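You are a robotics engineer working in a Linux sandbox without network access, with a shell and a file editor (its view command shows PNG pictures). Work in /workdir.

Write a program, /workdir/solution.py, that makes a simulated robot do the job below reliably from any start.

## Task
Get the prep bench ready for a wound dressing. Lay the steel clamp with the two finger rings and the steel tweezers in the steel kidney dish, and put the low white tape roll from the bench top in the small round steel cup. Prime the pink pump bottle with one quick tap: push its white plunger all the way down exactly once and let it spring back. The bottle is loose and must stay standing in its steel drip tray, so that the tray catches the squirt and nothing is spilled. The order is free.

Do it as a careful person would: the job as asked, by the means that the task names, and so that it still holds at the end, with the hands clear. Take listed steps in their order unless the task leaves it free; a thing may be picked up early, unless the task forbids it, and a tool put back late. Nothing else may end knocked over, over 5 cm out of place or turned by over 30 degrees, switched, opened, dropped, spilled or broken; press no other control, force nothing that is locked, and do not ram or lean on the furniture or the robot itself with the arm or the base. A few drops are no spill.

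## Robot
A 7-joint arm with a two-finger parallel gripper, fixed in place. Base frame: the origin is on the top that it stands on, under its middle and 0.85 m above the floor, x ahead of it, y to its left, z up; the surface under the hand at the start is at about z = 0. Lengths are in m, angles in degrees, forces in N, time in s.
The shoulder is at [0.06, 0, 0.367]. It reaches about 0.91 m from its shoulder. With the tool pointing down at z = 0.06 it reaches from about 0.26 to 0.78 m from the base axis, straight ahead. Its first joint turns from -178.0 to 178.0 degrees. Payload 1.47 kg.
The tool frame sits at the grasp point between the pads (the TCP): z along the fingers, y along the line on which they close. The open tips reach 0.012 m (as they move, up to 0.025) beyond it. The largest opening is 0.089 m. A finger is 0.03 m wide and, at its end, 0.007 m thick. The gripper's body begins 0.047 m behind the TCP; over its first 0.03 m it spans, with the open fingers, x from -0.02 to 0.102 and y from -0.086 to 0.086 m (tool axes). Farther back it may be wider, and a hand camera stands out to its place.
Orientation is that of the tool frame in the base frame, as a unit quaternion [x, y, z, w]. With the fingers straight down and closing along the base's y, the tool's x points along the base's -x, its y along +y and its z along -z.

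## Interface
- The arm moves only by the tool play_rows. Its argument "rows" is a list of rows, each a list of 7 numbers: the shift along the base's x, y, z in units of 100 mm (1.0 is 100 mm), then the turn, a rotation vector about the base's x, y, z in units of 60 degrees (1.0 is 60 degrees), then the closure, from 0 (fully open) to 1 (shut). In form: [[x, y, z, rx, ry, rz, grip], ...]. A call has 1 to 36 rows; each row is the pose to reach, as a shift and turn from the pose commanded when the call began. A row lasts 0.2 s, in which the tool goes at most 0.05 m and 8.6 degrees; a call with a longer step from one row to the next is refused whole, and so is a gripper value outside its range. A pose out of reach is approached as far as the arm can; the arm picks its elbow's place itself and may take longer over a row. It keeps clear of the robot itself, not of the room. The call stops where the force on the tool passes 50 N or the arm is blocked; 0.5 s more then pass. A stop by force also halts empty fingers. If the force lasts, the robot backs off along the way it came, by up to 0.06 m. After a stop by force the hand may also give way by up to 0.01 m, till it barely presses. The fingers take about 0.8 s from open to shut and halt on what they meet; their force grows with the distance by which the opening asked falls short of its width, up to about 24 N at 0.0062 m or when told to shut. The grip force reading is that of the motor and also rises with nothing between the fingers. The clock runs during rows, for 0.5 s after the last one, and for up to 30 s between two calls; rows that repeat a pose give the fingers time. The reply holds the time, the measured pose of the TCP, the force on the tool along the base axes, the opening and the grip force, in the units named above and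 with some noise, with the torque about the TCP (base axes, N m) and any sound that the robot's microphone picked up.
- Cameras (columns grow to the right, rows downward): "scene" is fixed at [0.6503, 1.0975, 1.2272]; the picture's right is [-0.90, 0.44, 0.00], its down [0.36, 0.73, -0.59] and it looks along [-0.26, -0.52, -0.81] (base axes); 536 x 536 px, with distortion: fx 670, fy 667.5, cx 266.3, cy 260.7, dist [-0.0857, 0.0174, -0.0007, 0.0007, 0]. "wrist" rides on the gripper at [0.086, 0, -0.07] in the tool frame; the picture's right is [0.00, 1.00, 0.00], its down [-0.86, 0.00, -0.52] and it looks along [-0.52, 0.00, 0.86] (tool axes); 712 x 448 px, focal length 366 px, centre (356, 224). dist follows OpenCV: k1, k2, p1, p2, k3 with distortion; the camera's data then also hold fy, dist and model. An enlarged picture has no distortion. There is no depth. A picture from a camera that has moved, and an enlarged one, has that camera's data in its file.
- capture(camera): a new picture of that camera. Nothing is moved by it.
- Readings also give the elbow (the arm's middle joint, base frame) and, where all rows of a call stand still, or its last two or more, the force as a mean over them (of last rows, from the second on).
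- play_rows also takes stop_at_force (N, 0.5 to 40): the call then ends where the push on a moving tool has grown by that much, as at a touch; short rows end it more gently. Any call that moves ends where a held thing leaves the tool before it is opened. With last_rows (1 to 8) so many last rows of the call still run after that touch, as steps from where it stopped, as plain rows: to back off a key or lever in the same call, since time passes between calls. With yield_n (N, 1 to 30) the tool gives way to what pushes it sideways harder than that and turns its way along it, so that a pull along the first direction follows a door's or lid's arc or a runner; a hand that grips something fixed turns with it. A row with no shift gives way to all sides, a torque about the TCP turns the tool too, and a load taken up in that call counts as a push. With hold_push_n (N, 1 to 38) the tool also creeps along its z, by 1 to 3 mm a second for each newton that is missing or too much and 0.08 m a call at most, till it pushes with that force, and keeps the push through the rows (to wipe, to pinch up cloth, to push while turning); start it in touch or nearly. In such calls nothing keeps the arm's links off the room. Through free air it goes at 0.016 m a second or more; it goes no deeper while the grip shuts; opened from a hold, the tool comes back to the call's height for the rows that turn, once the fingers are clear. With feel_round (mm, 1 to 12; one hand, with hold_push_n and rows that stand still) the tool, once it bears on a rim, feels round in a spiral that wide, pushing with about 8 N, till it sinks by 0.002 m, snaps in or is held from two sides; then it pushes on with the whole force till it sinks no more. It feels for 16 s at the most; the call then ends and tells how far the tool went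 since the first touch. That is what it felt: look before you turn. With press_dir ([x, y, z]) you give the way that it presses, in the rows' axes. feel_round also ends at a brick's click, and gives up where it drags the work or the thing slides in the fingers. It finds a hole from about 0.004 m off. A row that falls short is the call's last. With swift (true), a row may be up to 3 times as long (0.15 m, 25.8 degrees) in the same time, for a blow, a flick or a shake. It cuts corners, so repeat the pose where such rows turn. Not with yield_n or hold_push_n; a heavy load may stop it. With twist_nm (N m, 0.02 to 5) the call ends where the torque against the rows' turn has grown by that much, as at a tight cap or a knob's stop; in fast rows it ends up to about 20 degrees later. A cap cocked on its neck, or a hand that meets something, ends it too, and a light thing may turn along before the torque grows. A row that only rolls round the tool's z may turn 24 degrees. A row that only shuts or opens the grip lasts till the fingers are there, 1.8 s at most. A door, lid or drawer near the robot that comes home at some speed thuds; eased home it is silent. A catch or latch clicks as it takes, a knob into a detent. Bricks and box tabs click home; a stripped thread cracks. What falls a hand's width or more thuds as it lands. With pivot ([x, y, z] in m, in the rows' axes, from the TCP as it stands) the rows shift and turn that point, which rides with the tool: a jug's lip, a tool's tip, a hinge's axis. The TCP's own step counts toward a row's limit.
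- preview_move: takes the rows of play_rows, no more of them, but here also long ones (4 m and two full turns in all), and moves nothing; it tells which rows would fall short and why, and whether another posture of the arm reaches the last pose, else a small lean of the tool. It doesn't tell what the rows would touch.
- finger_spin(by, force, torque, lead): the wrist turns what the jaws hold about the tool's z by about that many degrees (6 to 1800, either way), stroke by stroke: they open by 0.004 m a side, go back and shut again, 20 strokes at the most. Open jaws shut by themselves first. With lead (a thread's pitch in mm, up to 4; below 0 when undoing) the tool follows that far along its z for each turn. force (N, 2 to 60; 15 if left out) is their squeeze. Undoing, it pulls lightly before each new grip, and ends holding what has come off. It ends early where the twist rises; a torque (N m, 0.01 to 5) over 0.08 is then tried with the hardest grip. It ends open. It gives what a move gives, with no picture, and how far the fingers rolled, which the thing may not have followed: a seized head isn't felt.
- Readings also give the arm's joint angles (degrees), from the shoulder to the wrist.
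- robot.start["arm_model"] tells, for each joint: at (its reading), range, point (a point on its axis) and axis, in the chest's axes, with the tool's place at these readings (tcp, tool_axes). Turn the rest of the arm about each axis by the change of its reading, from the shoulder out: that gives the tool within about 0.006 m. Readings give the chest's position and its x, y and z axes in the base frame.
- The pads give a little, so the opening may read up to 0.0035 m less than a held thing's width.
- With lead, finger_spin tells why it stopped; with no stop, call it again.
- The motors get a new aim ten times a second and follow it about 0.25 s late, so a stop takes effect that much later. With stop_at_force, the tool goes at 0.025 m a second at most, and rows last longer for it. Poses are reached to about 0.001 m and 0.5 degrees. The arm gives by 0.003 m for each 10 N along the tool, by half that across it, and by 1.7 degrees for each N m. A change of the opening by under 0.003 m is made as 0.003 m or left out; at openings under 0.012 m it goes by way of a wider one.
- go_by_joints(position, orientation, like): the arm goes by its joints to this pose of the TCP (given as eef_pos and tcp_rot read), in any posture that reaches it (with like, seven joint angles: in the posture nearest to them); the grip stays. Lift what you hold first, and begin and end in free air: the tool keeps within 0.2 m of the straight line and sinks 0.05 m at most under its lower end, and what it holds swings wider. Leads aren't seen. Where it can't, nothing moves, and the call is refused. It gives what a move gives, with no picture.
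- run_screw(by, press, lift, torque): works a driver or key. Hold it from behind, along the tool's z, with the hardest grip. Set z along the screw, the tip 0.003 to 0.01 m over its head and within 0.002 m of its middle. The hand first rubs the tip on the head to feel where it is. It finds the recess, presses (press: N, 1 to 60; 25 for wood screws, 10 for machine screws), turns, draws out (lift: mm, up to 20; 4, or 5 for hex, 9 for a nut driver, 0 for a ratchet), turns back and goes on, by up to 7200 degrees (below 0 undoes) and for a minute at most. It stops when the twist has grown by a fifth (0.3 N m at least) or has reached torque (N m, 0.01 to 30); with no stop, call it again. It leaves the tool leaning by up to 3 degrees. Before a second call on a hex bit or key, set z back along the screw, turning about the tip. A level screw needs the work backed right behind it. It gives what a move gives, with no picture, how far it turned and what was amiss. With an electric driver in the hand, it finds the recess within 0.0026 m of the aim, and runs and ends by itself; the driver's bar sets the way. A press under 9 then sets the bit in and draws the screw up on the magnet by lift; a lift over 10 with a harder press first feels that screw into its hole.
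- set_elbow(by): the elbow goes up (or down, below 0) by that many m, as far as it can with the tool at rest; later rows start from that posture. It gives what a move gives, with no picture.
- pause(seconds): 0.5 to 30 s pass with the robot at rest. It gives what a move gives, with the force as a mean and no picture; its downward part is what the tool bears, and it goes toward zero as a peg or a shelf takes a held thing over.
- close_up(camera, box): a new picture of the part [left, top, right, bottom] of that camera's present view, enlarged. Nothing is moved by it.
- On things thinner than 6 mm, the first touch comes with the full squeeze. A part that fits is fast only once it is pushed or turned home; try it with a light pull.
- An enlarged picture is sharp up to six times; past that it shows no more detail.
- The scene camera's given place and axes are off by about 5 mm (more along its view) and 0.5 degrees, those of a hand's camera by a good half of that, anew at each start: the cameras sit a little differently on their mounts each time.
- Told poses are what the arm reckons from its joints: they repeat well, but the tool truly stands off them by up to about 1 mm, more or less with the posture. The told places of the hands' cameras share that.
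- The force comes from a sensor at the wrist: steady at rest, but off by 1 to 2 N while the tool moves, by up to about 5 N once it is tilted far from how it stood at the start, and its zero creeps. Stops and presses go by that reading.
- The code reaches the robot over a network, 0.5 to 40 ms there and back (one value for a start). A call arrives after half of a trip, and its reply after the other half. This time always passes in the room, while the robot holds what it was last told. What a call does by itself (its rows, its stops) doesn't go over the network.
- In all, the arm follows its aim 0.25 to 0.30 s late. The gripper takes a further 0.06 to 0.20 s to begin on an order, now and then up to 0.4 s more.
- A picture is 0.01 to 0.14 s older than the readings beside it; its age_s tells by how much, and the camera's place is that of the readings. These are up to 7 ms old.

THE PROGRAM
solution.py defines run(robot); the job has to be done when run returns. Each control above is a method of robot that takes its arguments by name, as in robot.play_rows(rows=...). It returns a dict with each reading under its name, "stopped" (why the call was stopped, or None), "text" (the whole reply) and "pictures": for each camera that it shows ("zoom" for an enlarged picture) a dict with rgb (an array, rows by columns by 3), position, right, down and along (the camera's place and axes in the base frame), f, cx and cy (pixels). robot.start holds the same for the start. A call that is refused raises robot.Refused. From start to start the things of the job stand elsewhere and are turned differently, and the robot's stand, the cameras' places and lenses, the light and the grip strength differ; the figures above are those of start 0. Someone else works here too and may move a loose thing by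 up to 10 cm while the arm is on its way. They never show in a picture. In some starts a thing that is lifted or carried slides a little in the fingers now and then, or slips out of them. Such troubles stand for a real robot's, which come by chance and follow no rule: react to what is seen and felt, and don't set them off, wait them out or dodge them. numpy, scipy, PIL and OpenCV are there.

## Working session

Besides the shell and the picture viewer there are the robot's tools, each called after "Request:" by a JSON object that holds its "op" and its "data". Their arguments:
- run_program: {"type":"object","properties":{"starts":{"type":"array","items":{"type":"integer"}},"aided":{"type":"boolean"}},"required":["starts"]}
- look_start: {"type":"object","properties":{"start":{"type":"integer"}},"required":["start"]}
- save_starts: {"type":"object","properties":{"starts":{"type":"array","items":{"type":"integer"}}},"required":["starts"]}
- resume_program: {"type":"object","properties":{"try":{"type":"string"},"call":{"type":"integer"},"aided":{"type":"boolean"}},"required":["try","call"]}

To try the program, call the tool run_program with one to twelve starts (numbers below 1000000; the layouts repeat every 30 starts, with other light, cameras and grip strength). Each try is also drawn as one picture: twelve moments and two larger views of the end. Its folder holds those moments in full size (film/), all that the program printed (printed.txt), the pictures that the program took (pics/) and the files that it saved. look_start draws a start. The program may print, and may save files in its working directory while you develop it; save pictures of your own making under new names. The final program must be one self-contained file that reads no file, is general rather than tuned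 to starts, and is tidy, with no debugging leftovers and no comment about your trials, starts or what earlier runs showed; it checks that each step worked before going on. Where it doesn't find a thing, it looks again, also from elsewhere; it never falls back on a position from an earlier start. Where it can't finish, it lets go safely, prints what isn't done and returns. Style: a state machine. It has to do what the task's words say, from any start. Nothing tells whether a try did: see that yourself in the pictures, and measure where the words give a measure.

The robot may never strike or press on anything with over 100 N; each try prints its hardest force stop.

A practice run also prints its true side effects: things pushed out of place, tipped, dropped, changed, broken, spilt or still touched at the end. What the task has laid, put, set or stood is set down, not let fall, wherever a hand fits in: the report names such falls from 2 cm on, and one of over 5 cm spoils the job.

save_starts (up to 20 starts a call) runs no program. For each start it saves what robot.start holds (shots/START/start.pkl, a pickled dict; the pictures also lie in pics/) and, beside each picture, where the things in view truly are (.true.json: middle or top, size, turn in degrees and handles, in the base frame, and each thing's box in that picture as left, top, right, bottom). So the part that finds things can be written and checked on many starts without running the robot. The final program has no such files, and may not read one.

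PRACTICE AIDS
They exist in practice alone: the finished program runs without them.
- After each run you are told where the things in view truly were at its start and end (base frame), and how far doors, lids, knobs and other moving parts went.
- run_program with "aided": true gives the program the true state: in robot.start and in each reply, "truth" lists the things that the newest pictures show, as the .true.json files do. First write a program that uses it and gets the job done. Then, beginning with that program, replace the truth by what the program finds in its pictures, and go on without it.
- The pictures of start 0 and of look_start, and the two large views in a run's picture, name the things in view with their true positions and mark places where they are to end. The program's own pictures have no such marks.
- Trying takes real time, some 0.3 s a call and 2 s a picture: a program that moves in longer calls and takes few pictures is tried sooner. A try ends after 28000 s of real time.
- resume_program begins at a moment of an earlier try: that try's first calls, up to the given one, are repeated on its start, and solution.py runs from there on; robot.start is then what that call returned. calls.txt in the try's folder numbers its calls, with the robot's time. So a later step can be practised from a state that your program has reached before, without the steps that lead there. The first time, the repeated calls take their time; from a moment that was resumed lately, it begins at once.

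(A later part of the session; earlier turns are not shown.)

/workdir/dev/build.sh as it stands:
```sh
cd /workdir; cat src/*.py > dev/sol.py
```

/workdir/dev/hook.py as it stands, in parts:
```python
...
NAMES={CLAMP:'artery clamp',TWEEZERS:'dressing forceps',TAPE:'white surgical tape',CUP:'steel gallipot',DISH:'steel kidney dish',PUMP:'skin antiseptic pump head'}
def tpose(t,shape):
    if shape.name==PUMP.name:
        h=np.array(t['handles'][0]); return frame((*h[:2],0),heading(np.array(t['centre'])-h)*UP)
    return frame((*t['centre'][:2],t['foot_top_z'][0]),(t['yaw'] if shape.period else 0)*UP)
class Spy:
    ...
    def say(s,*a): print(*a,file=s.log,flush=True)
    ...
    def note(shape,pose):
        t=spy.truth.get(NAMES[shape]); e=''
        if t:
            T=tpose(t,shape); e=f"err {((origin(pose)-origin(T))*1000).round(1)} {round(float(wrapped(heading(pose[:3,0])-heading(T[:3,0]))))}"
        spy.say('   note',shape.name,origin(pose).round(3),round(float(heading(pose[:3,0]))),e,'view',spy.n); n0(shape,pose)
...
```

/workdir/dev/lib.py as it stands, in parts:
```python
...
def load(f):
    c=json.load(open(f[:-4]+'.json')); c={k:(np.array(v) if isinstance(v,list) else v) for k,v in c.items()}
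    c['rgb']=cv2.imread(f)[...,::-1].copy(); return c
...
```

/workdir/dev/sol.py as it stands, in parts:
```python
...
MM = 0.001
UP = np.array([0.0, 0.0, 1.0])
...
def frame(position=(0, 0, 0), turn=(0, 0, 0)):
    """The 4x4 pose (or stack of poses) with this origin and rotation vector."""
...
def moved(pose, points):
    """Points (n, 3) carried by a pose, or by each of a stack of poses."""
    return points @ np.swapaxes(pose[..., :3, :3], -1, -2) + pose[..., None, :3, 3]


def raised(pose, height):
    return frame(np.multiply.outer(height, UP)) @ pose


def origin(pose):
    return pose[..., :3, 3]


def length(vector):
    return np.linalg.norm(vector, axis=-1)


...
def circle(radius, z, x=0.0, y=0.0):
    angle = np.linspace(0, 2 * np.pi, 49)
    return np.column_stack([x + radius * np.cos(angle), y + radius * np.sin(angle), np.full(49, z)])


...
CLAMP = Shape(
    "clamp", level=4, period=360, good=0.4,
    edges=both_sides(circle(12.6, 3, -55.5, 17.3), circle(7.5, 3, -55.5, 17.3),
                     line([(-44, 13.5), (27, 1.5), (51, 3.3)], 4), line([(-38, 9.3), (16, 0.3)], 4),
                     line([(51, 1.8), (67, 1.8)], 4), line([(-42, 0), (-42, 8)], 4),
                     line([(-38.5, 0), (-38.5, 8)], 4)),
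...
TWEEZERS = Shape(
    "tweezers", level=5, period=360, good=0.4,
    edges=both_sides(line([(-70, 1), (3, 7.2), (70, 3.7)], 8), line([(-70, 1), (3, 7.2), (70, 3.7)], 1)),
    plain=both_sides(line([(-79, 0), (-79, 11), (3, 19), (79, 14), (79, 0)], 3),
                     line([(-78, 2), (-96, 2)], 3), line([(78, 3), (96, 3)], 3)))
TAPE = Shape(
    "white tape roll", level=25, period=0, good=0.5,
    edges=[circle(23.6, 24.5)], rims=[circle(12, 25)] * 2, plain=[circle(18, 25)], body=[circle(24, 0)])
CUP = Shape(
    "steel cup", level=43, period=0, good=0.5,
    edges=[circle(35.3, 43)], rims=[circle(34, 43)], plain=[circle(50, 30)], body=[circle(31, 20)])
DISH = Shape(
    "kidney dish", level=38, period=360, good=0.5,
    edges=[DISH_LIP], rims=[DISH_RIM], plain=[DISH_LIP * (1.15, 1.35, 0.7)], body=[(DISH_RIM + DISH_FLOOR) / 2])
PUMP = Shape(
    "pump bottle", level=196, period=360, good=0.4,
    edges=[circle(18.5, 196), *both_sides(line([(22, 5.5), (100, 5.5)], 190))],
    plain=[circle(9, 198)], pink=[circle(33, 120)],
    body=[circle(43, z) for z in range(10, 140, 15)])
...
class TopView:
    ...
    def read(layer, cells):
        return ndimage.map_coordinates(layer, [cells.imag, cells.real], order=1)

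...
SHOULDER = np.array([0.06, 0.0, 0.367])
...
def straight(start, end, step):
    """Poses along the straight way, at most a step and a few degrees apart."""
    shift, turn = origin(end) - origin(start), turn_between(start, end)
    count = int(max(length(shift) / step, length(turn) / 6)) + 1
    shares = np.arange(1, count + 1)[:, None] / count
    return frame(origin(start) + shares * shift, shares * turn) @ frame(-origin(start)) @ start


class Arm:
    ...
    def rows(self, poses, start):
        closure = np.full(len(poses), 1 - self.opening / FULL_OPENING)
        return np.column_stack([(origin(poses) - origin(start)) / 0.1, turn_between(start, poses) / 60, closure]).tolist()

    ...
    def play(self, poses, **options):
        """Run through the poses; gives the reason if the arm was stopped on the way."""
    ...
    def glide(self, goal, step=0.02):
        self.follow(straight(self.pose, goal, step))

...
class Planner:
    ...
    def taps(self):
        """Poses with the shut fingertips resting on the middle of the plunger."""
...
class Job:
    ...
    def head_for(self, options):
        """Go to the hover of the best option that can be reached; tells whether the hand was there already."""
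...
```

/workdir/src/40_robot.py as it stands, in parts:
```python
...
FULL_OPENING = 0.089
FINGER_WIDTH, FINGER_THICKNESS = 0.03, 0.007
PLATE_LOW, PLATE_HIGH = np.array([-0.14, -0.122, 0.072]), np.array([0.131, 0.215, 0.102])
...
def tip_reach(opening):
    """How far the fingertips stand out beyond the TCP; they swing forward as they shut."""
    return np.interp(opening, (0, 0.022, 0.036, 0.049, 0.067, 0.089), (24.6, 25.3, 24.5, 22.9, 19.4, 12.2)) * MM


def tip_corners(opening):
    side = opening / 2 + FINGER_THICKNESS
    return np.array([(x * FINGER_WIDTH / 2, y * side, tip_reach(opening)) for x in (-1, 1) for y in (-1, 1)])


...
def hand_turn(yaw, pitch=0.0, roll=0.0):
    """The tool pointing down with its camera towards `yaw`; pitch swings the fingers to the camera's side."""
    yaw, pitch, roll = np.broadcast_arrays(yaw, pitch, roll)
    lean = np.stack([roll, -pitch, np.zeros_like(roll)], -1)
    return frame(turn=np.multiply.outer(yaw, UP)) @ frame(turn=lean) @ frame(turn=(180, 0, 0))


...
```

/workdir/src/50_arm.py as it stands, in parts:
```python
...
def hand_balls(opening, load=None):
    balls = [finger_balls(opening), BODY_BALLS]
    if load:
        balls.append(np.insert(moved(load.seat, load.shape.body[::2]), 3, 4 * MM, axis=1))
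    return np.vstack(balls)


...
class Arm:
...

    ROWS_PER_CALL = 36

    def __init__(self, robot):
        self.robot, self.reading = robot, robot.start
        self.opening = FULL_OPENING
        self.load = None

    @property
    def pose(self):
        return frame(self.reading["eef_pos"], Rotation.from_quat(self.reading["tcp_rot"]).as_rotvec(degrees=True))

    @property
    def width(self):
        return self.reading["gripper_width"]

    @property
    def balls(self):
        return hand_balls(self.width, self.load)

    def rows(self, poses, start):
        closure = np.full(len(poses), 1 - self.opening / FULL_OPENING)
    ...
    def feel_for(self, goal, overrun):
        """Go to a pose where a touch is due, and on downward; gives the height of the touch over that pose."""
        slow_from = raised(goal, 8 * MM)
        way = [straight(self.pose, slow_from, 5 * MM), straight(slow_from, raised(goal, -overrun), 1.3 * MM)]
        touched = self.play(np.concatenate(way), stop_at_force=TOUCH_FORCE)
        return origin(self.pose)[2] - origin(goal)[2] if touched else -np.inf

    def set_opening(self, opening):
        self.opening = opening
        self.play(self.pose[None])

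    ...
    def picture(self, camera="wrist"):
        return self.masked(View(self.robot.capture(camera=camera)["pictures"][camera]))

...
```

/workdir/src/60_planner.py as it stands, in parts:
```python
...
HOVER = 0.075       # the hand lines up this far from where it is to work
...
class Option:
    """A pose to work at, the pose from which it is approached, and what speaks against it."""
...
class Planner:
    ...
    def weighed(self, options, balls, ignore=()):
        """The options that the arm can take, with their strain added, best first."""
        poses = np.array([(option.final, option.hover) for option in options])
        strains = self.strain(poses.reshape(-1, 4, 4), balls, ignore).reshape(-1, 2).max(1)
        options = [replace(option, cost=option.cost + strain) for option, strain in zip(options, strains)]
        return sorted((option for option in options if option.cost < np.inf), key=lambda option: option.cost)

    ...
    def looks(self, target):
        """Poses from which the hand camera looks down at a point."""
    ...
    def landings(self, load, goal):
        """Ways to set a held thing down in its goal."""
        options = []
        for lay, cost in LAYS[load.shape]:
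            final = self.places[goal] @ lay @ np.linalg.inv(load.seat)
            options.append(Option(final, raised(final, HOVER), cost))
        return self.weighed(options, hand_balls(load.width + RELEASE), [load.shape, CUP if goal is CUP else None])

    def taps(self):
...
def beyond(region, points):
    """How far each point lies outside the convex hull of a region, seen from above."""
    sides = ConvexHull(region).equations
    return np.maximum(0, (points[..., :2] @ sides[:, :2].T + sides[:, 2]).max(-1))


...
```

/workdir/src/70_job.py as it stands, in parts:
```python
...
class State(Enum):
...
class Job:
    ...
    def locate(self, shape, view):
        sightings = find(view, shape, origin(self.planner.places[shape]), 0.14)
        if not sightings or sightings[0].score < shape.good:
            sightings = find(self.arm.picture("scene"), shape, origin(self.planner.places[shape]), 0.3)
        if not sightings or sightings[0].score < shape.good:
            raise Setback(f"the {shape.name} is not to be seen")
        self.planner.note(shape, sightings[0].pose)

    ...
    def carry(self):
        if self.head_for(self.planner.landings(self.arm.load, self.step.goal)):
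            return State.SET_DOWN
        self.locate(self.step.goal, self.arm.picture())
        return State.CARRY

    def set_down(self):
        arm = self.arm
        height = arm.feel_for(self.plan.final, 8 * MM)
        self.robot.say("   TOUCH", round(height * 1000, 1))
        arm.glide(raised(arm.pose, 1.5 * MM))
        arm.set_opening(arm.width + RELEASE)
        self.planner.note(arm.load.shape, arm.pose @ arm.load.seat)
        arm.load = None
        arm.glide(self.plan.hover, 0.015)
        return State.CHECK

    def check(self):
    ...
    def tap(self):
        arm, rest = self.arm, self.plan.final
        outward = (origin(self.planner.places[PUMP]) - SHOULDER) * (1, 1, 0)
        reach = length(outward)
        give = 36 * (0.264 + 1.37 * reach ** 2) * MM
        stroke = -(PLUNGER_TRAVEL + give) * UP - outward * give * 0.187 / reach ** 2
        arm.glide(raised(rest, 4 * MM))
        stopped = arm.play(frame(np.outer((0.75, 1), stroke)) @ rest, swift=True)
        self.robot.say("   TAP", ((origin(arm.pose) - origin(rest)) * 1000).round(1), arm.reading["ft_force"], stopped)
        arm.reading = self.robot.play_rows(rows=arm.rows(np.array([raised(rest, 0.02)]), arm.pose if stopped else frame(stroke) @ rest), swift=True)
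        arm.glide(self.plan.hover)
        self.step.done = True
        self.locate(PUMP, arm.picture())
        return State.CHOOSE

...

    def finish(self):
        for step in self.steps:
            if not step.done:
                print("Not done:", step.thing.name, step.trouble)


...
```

```bash
cd /workdir && grep -h -B1 set_elbow runs/010_start[0249]/log.txt | grep -o "set_elbow.*" | cut -c1-120 | head -8; cat > solution.py <<'E'
import sys; sys.path.insert(0,'/workdir/dev')
from hook import *
def run(robot):
    spy=Spy(robot); job=sol.Job(spy); arm=job.arm; out=open('tap.txt','w')
    job.planner.note(sol.PUMP,tpose(spy.truth[NAMES[PUMP]],PUMP)); job.head_for(job.planner.taps())
    rest=job.plan.final; outward=(origin(rest)-SHOULDER)*(1,1,0); reach=length(outward)
    def P(d): 
        give=max(0,d-18)*MM; return frame(-d*MM*UP-outward*give*0.187/reach**2)@rest
    def go(tag,ds,cur=-4,**kw):
        t=arm.reading['time']; r=arm.reading=robot.play_rows(rows=arm.rows(np.array([P(d) for d in ds]),P(cur)),**kw)
        print(tag,ds if len(ds)<7 else '',round(r['time']-t,1),((origin(arm.pose)-origin(rest))*1000).round(1),r['ft_force'],(r['stopped'] or '')[:45],file=out); return r['stopped']
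    def reset():
        arm.play(straight(arm.pose,raised(rest,0.06),0.03)); robot.capture(camera='wrist') if 0 else 0; arm.glide(raised(rest,0.004)); arm.glide(raised(rest,0.004))
    reset(); cur=-4
    for d in (30,40,45,50,55,60):
        if go('A',[d],cur): break
        cur=d
    for d in (48,54,60): reset(); go('B',[d],swift=True)
    for ds in ([60,60,-4],[45,60,-4],[60,2]): reset(); go('C',ds,swift=True)
    reset(); go('D',[10,25,40,55,70,40,10,-20],stop_at_force=34,last_rows=3); print(arm.reading['text'][:700] if 0 else '',file=out)
    reset(); arm.glide(raised(rest,0.05))
E
```

```text
set_elbow n=0 t=9.7 p=[0.3982, 0.548, 0.2844] F=[0.0, 0.1, -0.2] w=0.0889 q=[62, 42, -17, 66, 31, 81, -112]  SHORT
set_elbow n=0 t=65.4 p=[0.3614, 0.5894, 0.1062] F=[-0.6, 0.4, 0.0] w=0.0889 q=[63, 44, 0, 98, -18, 19, -148]  SHORT
set_elbow n=0 t=117.5 p=[0.3216, 0.569, 0.105] F=[-0.5, 0.3, 0.2] w=0.0886 q=[54, 43, 13, 98, -23, 33, -140]  SHORT
set_elbow n=0 t=123.8 p=[0.3054, 0.45, 0.2853] F=[0.1, 0.2, -0.1] w=0.0886 q=[39, 21, 18, 97, 9, 76, -134]  SHORT
set_elbow n=0 t=155.7 p=[0.2564, 0.4722, 0.142] F=[-0.2, 0.2, -0.1] w=0.0889 q=[49, 25, 19, 119, -13, 38, -134]  SHORT
set_elbow n=0 t=166.3 p=[0.6349, 0.5783, 0.2768] F=[-0.2, 0.0, 0.5] w=0.0 q=[54, 54, -15, 59, 19, 33, -9]  SHORT
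set_elbow n=0 t=14.9 p=[0.631, 0.1696, 0.2844] F=[-0.1, 0.0, -0.3] w=0.089 q=[0, 17, 20, 110, -26, 40, 50]  SHORT
set_elbow n=0 t=105.9 p=[0.643, 0.1695, 0.1048] F=[0.1, -0.2, 0.0] w=0.089 q=[29, 40, -14, 104, 18, 28, -15]  SHORT
```

Request:
{"op": "run_program", "data": {"starts": [1,3], "aided": true}}

```text
start 1: the program ran to its end; ended at 55 s after 42 calls; force stops 1, the hardest at 50 N; side effects: none; picture: runs/011_start1/film.png
truly, at the start (base frame, m): artery clamp middle [0.398, 0.456, 0.003], turned 44.0 degrees; steel kidney dish middle [0.365, 0.571, 0.019], turned 43.0 degrees; dressing forceps middle [0.22, 0.349, 0.004], turned 24.0 degrees; white surgical tape middle [0.291, 0.227, 0.013], turned -46.0 degrees; steel gallipot middle [0.094, 0.445, 0.021], turned -39.0 degrees; skin antiseptic pump head middle [0.623, 0.566, 0.188], slid to -0.0 (shut 0.0, open 0.018)
truly, at the end (base frame, m): artery clamp middle [0.398, 0.456, 0.003], turned 44.0 degrees; steel kidney dish middle [0.365, 0.571, 0.019], turned 43.0 degrees; white surgical tape middle [0.291, 0.227, 0.013], turned -46.0 degrees; steel gallipot middle [0.094, 0.445, 0.021], turned -39.0 degrees; skin antiseptic pump head middle [0.623, 0.567, 0.188], slid to -0.0 (shut 0.0, open 0.018); skin antiseptic pump middle [0.637, 0.581, 0.082], turned -45.0 degrees; steel instrument tray middle [0.615, 0.559, 0.012], turned 45.0 degrees; specimen pot cap middle [0.488, 0.743, 0.063], turned 45.0 degrees; specimen pot middle [0.488, 0.743, 0.033], turned 45.0 degrees; dermatoscope button middle [0.592, 0.864, 0.1], slid to -0.0 (shut 0.0, open 0.004); beige surgical tape middle [0.523, 0.368, 0.013], turned -45.0 degrees; dermatoscope middle [0.579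, 0.877, 0.089], turned 45.0 degrees; used syringe middle [0.474, 0.842, 0.011], turned 52.0 degrees; top dressing drawer middle [0.533, 0.616, -0.147], slid to 0.0 (shut 0.0, open 0.4)
truly, parts that move: skin antiseptic pump head slides from 0 (shut) to 18 (open) mm: -0 at the start, -0 to 18 on the way, -0 at the end; top dressing drawer slides from 0 (shut) to 400 (open) mm: 0 at the start, 0 to 0 on the way, 0 at the end; dermatoscope button slides from 0 (shut) to 4 (open) mm: -0 at the start, -0 to -0 on the way, -0 at the end

start 3: the program ran to its end; ended at 52 s after 42 calls; force stops 0; side effects: none; picture: runs/011_start3/film.png
truly, at the start (base frame, m): artery clamp middle [0.322, 0.281, 0.003], turned 68.0 degrees; steel kidney dish middle [0.307, 0.444, 0.019], turned -144.0 degrees; dressing forceps middle [0.444, 0.308, 0.004], turned 137.0 degrees; white surgical tape middle [0.493, 0.444, 0.013], turned 102.0 degrees; steel gallipot middle [0.166, 0.236, 0.021], turned -83.0 degrees; skin antiseptic pump head middle [0.623, 0.566, 0.188], slid to -0.0 (shut 0.0, open 0.018); beige surgical tape middle [0.523, 0.368, 0.013], turned -45.0 degrees; one percent lidocaine vial middle [0.134, 0.361, 0.03], turned 55.0 degrees
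truly, at the end (base frame, m): artery clamp middle [0.322, 0.281, 0.003], turned 68.0 degrees; steel kidney dish middle [0.307, 0.444, 0.019], turned -144.0 degrees; dressing forceps middle [0.444, 0.308, 0.004], turned 137.0 degrees; white surgical tape middle [0.493, 0.444, 0.013], turned 102.0 degrees; steel gallipot middle [0.166, 0.236, 0.021], turned -83.0 degrees; skin antiseptic pump head middle [0.623, 0.567, 0.188], slid to -0.0 (shut 0.0, open 0.018); skin antiseptic pump middle [0.637, 0.581, 0.082], turned -45.0 degrees; steel instrument tray middle [0.615, 0.559, 0.012], turned 45.0 degrees; specimen pot cap middle [0.488, 0.743, 0.063], turned 45.0 degrees; specimen pot middle [0.488, 0.743, 0.033], turned 45.0 degrees; dermatoscope button middle [0.592, 0.864, 0.1], slid to -0.0 (shut 0.0, open 0.004); beige surgical tape middle [0.523, 0.368, 0.013], turned -45.0 degrees; dermatoscope middle [0.579, 0.877, 0.089], turned 45.0 degrees; used syringe middle [0.474, 0.842, 0.011], turned 52.0 degrees; top dressing drawer middle [0.533, 0.616, -0.147], slid to 0.0 (shut 0.0, open 0.4)
truly, parts that move: skin antiseptic pump head slides from 0 (shut) to 18 (open) mm: -0 at the start, -0 to 17.7 on the way, -0 at the end; dermatoscope button slides from 0 (shut) to 4 (open) mm: -0 at the start, -0 to -0 on the way, -0 at the end; top dressing drawer slides from 0 (shut) to 400 (open) mm: 0 at the start, 0 to 0 on the way, 0 at the end
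```

```bash
cd /workdir && cat runs/011_*/tap.txt
```

```text
A [30] 0.8 [ -0.3  -0.  -14.4] [-2.1, -2.2, 13.6] 
A [40] 0.7 [ -0.8  -1.  -18.9] [-1.6, -1.9, 18.2] 
A [45] 0.8 [ -0.8  -1.  -19. ] [-2.1, -2.9, 22.6] 
A [50] 0.7 [ -0.8  -0.8 -19. ] [-2.7, -3.4, 26.2] 
A [55] 1.2 [ -0.3  -0.2 -11.5] [-2.6, -1.9, 10.0] stopped in row 1: the arm was blocked; the co
B [48] 0.7 [  0.4  -1.5 -18.9] [-1.4, -2.9, 24.5] 
B [54] 1.2 [ -0.2  -0.4 -11.6] [-1.9, -2.2, 10.1] stopped in row 1: the arm was blocked; the co
B [60] 1.2 [-0.1  0.9 -9.4] [-0.9, -2.3, 10.4] stopped in row 1: the arm was blocked; the co
C [60, 60, -4] 0.9 [  0.4   0.5 -10.5] [-1.4, -2.3, 9.1] stopped in row 3: the force on the tool passe
C [45, 60, -4] 1.9 [-0.1 -0.2  2.8] [0.8, 0.0, 0.0] 
C [60, 2] 0.9 [-0.5 -0.4 -0.3] [0.2, -1.0, 2.9] 
D  4.6 [ 8.4  7.7 69. ] [0.8, 0.0, 0.2] 

A [30] 0.8 [ -0.3  -0.  -10.5] [-2.2, -4.1, 16.7] 
A [40] 0.7 [ -0.8  -1.  -14.4] [-2.9, -3.7, 21.6] 
A [45] 0.8 [ -0.8  -1.  -16.3] [-2.1, -4.5, 23.9] 
A [50] 0.7 [ -0.7  -0.8 -18.3] [-1.9, -3.8, 25.8] 
A [55] 1.3 [ 0.7  0.6 -3.9] [-1.7, -2.5, 10.8] stopped in row 1: the arm was blocked; the co
B [48] 0.7 [  0.4  -0.8 -17.1] [-1.5, -2.5, 24.4] 
B [54] 1.2 [ 0.6  0.7 -8.1] [-3.0, -3.2, 12.7] stopped in row 1: the arm was blocked; the co
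B [60] 1.2 [ -0.   -0.2 -10.1] [-3.0, -4.0, 13.1] stopped in row 1: the arm was blocked; the co
C [60, 60, -4] 1.2 [-0.9 -0.3  2.7] [0.6, -0.4, 0.1] 
C [45, 60, -4] 1.2 [-0.  -0.5  3.1] [0.6, -0.6, 0.0] 
C [60, 2] 0.9 [-0.1 -0.8  0. ] [-0.1, -1.5, 2.4] 
D  4.8 [ 8.3  7.6 70.6] [0.5, -0.5, -0.8] 
```

```bash
cd /workdir && cat > src/55_grips.py <<'E'
# ---------------------------------------------------------------- handling

@dataclass
class Grip:
    """A place on a thing where the fingertips can pinch it, and the (yaw, pitch) that the hand may have there."""
    spot: tuple
    width: float
    stances: list
    skews: tuple = (0,)  # turns by which the shutting fingers may bring the thing into line
    cost: float = 0.0

    @property
    def opening(self):
        return self.width + 0.026

    def hold(self, yaw, pitch):
        """The hand's pose in the thing's frame.  A leaning hand pinches with the lower corners of its tips."""
        contact = np.array([-np.clip(pitch, -10, 10) * MM, 0, tip_reach(self.width)])
        pose = frame(self.spot) @ hand_turn(yaw, pitch) @ frame(-contact)
        return raised(pose, max(0, -tip_height(pose, self.opening)))


def stances(yaws, pitches=(0, -10, 10, -20, 20, -30, 30, -38, 40, 50)):
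    return list(itertools.product(yaws, pitches))


def shank_grip(x, width, cost):
    return Grip((x, 0, 0), width, stances((0, 180)), (0, -10, 10, -20, 20), cost)


def ring_grip(side):
    outward = side * np.array([90, 110, 130, 150])
    return Grip((-0.0555, side * 0.0173, 0), 0.024, stances(outward, (-30, -38)) + stances(outward + 180, (40, 50)), cost=8)


GRIPS = {
    CLAMP: [shank_grip(-0.008, 0.018, 0), shank_grip(0.035, 0.008, 2), ring_grip(1), ring_grip(-1)],
    TWEEZERS: [shank_grip(x, 0.014 - abs(x) / 8, abs(x) * 50) for x in (0, -0.025, 0.025, -0.045, 0.05)],
    TAPE: [Grip((0, 0, 0.015), 0.044, stances(range(0, 360, 30)))],
}
LAYS = {  # poses in the frame of the dish or the cup, each with a cost
    CLAMP: [(frame((way * 0.011, 0.007, 0.004), (0, 0, 90 - way * 86)) @ frame(turn=(0, tilt, 0)), abs(tilt) / 4)
            for way in (1, -1) for tilt in (0, -10, 10)],
    TWEEZERS: [(frame((0, -0.005, 0.004), (0, 0, yaw)) @ frame(turn=(0, tilt, 0)), abs(tilt) / 4)
               for yaw in (0, 180) for tilt in (0, -10, 10)],
    TAPE: [(frame((0, 0, 0.004), (0, 0, yaw)), 0) for yaw in range(0, 360, 30)],
}
RELEASE = 0.008
DETOUR_COST = 20
PLUNGER_HEIGHT, PLUNGER_TRAVEL = 0.198, 0.018


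E
python3 - <<'E'
def sub(f,a,b):
    s=open(f).read(); assert a in s,(f,a); open(f,'w').write(s.replace(a,b))
sub('src/40_robot.py','''def tip_corners(opening):
    side = opening / 2 + FINGER_THICKNESS
    return np.array([(x * FINGER_WIDTH / 2, y * side, tip_reach(opening)) for x in (-1, 1) for y in (-1, 1)])
''','''def tip_height(pose, opening):
    """The height of the fingertips' lower corners."""
    return moved(pose, np.array([(side * FINGER_WIDTH / 2, 0, tip_reach(opening)) for side in (-1, 1)]))[:, 2].min()
''')
sub('src/40_robot.py','FINGER_WIDTH, FINGER_THICKNESS = 0.03, 0.007','FINGER_WIDTH = 0.03')
sub('src/60_planner.py','''            options.append(Option(final, raised(final, HOVER), cost))
        return self.weighed(options, hand_balls(load.width + RELEASE), [load.shape, CUP if goal is CUP else None])
''','''            if goal is CUP:
                final = raised(final, CUP.level - tip_height(final, load.width))
            options.append(Option(final, raised(final, HOVER), cost))
        return self.weighed(options, hand_balls(load.width + RELEASE), [load.shape, CUP if goal is CUP else None])

    def detours(self, load, near):
        """Ways to set a held thing down on a free part of the bench, where an upright hand can take it again."""
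        spots = np.array([(near[0] + x, near[1] + y, 0) for x, y in itertools.product(np.arange(-4, 5) * 0.05, repeat=2)])
        bench = np.vstack([circle(0.05, 0), *(origin(pose) for pose in self.places.values())])
        options = []
        for spot, yaw in itertools.product(spots[beyond(bench[:, :2], spots) == 0], range(0, 360, 30)):
            final = frame(spot, yaw * UP) @ np.linalg.inv(load.seat)
            unhandy = ((length((spot - SHOULDER)[:2]) - 0.42) / 0.07) ** 2 + 5 * length(spot - near)
            options.append(Option(final, raised(final, 0.04), DETOUR_COST + unhandy, is_detour=True))
        balls = hand_balls(0.05, load)
        balls[:, 3] = np.maximum(balls[:, 3], 0.01)
        return self.weighed(options, balls, [load.shape])
''')
sub('src/60_planner.py','"""Ways to set a held thing down in its goal."""','"""Ways to set a held thing down in its goal.  The fingers don\'t fit into the cup, so they stop at its rim."""')
sub('src/70_job.py','self.planner.landings(self.arm.load, self.step.goal))','self.planner.landings(self.arm.load, self.step.goal) + self.planner.detours(self.arm.load, origin(self.arm.pose)))')
sub('src/70_job.py','''        self.locate(self.step.goal, self.arm.picture())
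        return State.CARRY''','''        if self.plan.is_detour:
            return State.SET_DOWN
        self.locate(self.step.goal, self.arm.picture())
        return State.CARRY''')
sub('src/70_job.py','arm.feel_for(self.plan.final, 8 * MM)','arm.feel_for(self.plan.final, 1 * MM if self.step.goal is CUP and not self.plan.is_detour else 8 * MM)')
sub('src/70_job.py','        return State.CHECK\n','        return State.INSPECT if self.plan.is_detour else State.CHECK\n')
s=open('src/70_job.py').read()
a=s.index('        outward = (origin(self.planner.places[PUMP])'); b=s.index('        arm.glide(self.plan.hover)\n')
s=s[:a]+'''        arm.glide(raised(rest, 4 * MM))
        arm.tap(rest, PLUNGER_TRAVEL + 1 * MM)
'''+s[b:]
s=s.replace('''    def finish(self):
''','''    def finish(self):
        for shape in (PUMP, DISH, CUP):
            self.head_for(self.planner.looks(origin(self.planner.places[shape]) + shape.level * UP))
            self.arm.picture()
''')
open('src/70_job.py','w').write(s)
sub('src/50_arm.py','''    def set_opening(''','''    def tap(self, top, travel):
        """Push a plunger down by its travel in one stroke and come straight off it; gives the force felt."""
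        outward = (origin(top) - SHOULDER) * (1, 1, 0)
        give = (0.264 + 1.37 * outward @ outward) * MM  # per newton; the arm bends as if hinged at the shoulder
        bend = give * (UP + outward * (SHOULDER[2] - 0.18) / (outward @ outward))

        def pushing(force):
            return frame(-travel * UP - force * bend) @ top

        aim = pushing(min(30, 0.031 / give))
        if self.play(aim[None], swift=True):
            aim, rest_of_stroke = self.pose, []
        elif (depth := origin(top)[2] - origin(self.pose)[2]) < travel - 0.5 * MM:
            rest_of_stroke = [pushing(min(42, self.force * travel / max(depth, MM) + 6))] * 2
        else:
            rest_of_stroke = []
        force = self.force
        self.robot.say("   TAP", ((origin(self.pose) - origin(top)) * 1000).round(1), force, len(rest_of_stroke))
        self.reading = self.robot.play_rows(rows=self.rows(np.array(rest_of_stroke + [raised(top, 0.03)]), aim), swift=True)
        return force

    def set_opening(''')
sub('src/50_arm.py','''    @property
    def balls(''','''    @property
    def force(self):
        return self.reading["ft_force"][2]

    @property
    def balls(''')
E
sh dev/build.sh; cat > solution.py <<'E'
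import sys; sys.path.insert(0,'/workdir/dev')
import hook
def run(robot): hook.run(robot,cheat=True)
E
cat > dev/sm.sh <<'E'
for d in "$@"; do echo "== $d $(grep -h END $d/log.txt) $(grep -E TAP $d/log.txt)"; grep -E "TOUCH|WIDTH" $d/log.txt | tr -d '\n' | sed 's/   TOUCH/ T/g;s/   WIDTH/ W/g'; echo; grep held $d/log.txt | sed 's/.*tilt/t/' | tr '\n' ';'; echo; awk '/^STATE/{st=$2} /TRUTH/{if(st=="inspect"||st=="approach"||st=="aim"||st=="survey"||st=="finish")print st,$0} /SETBACK/{print substr($0,1,150)}' $d/log.txt; done
E
```

```text
(no output)
```

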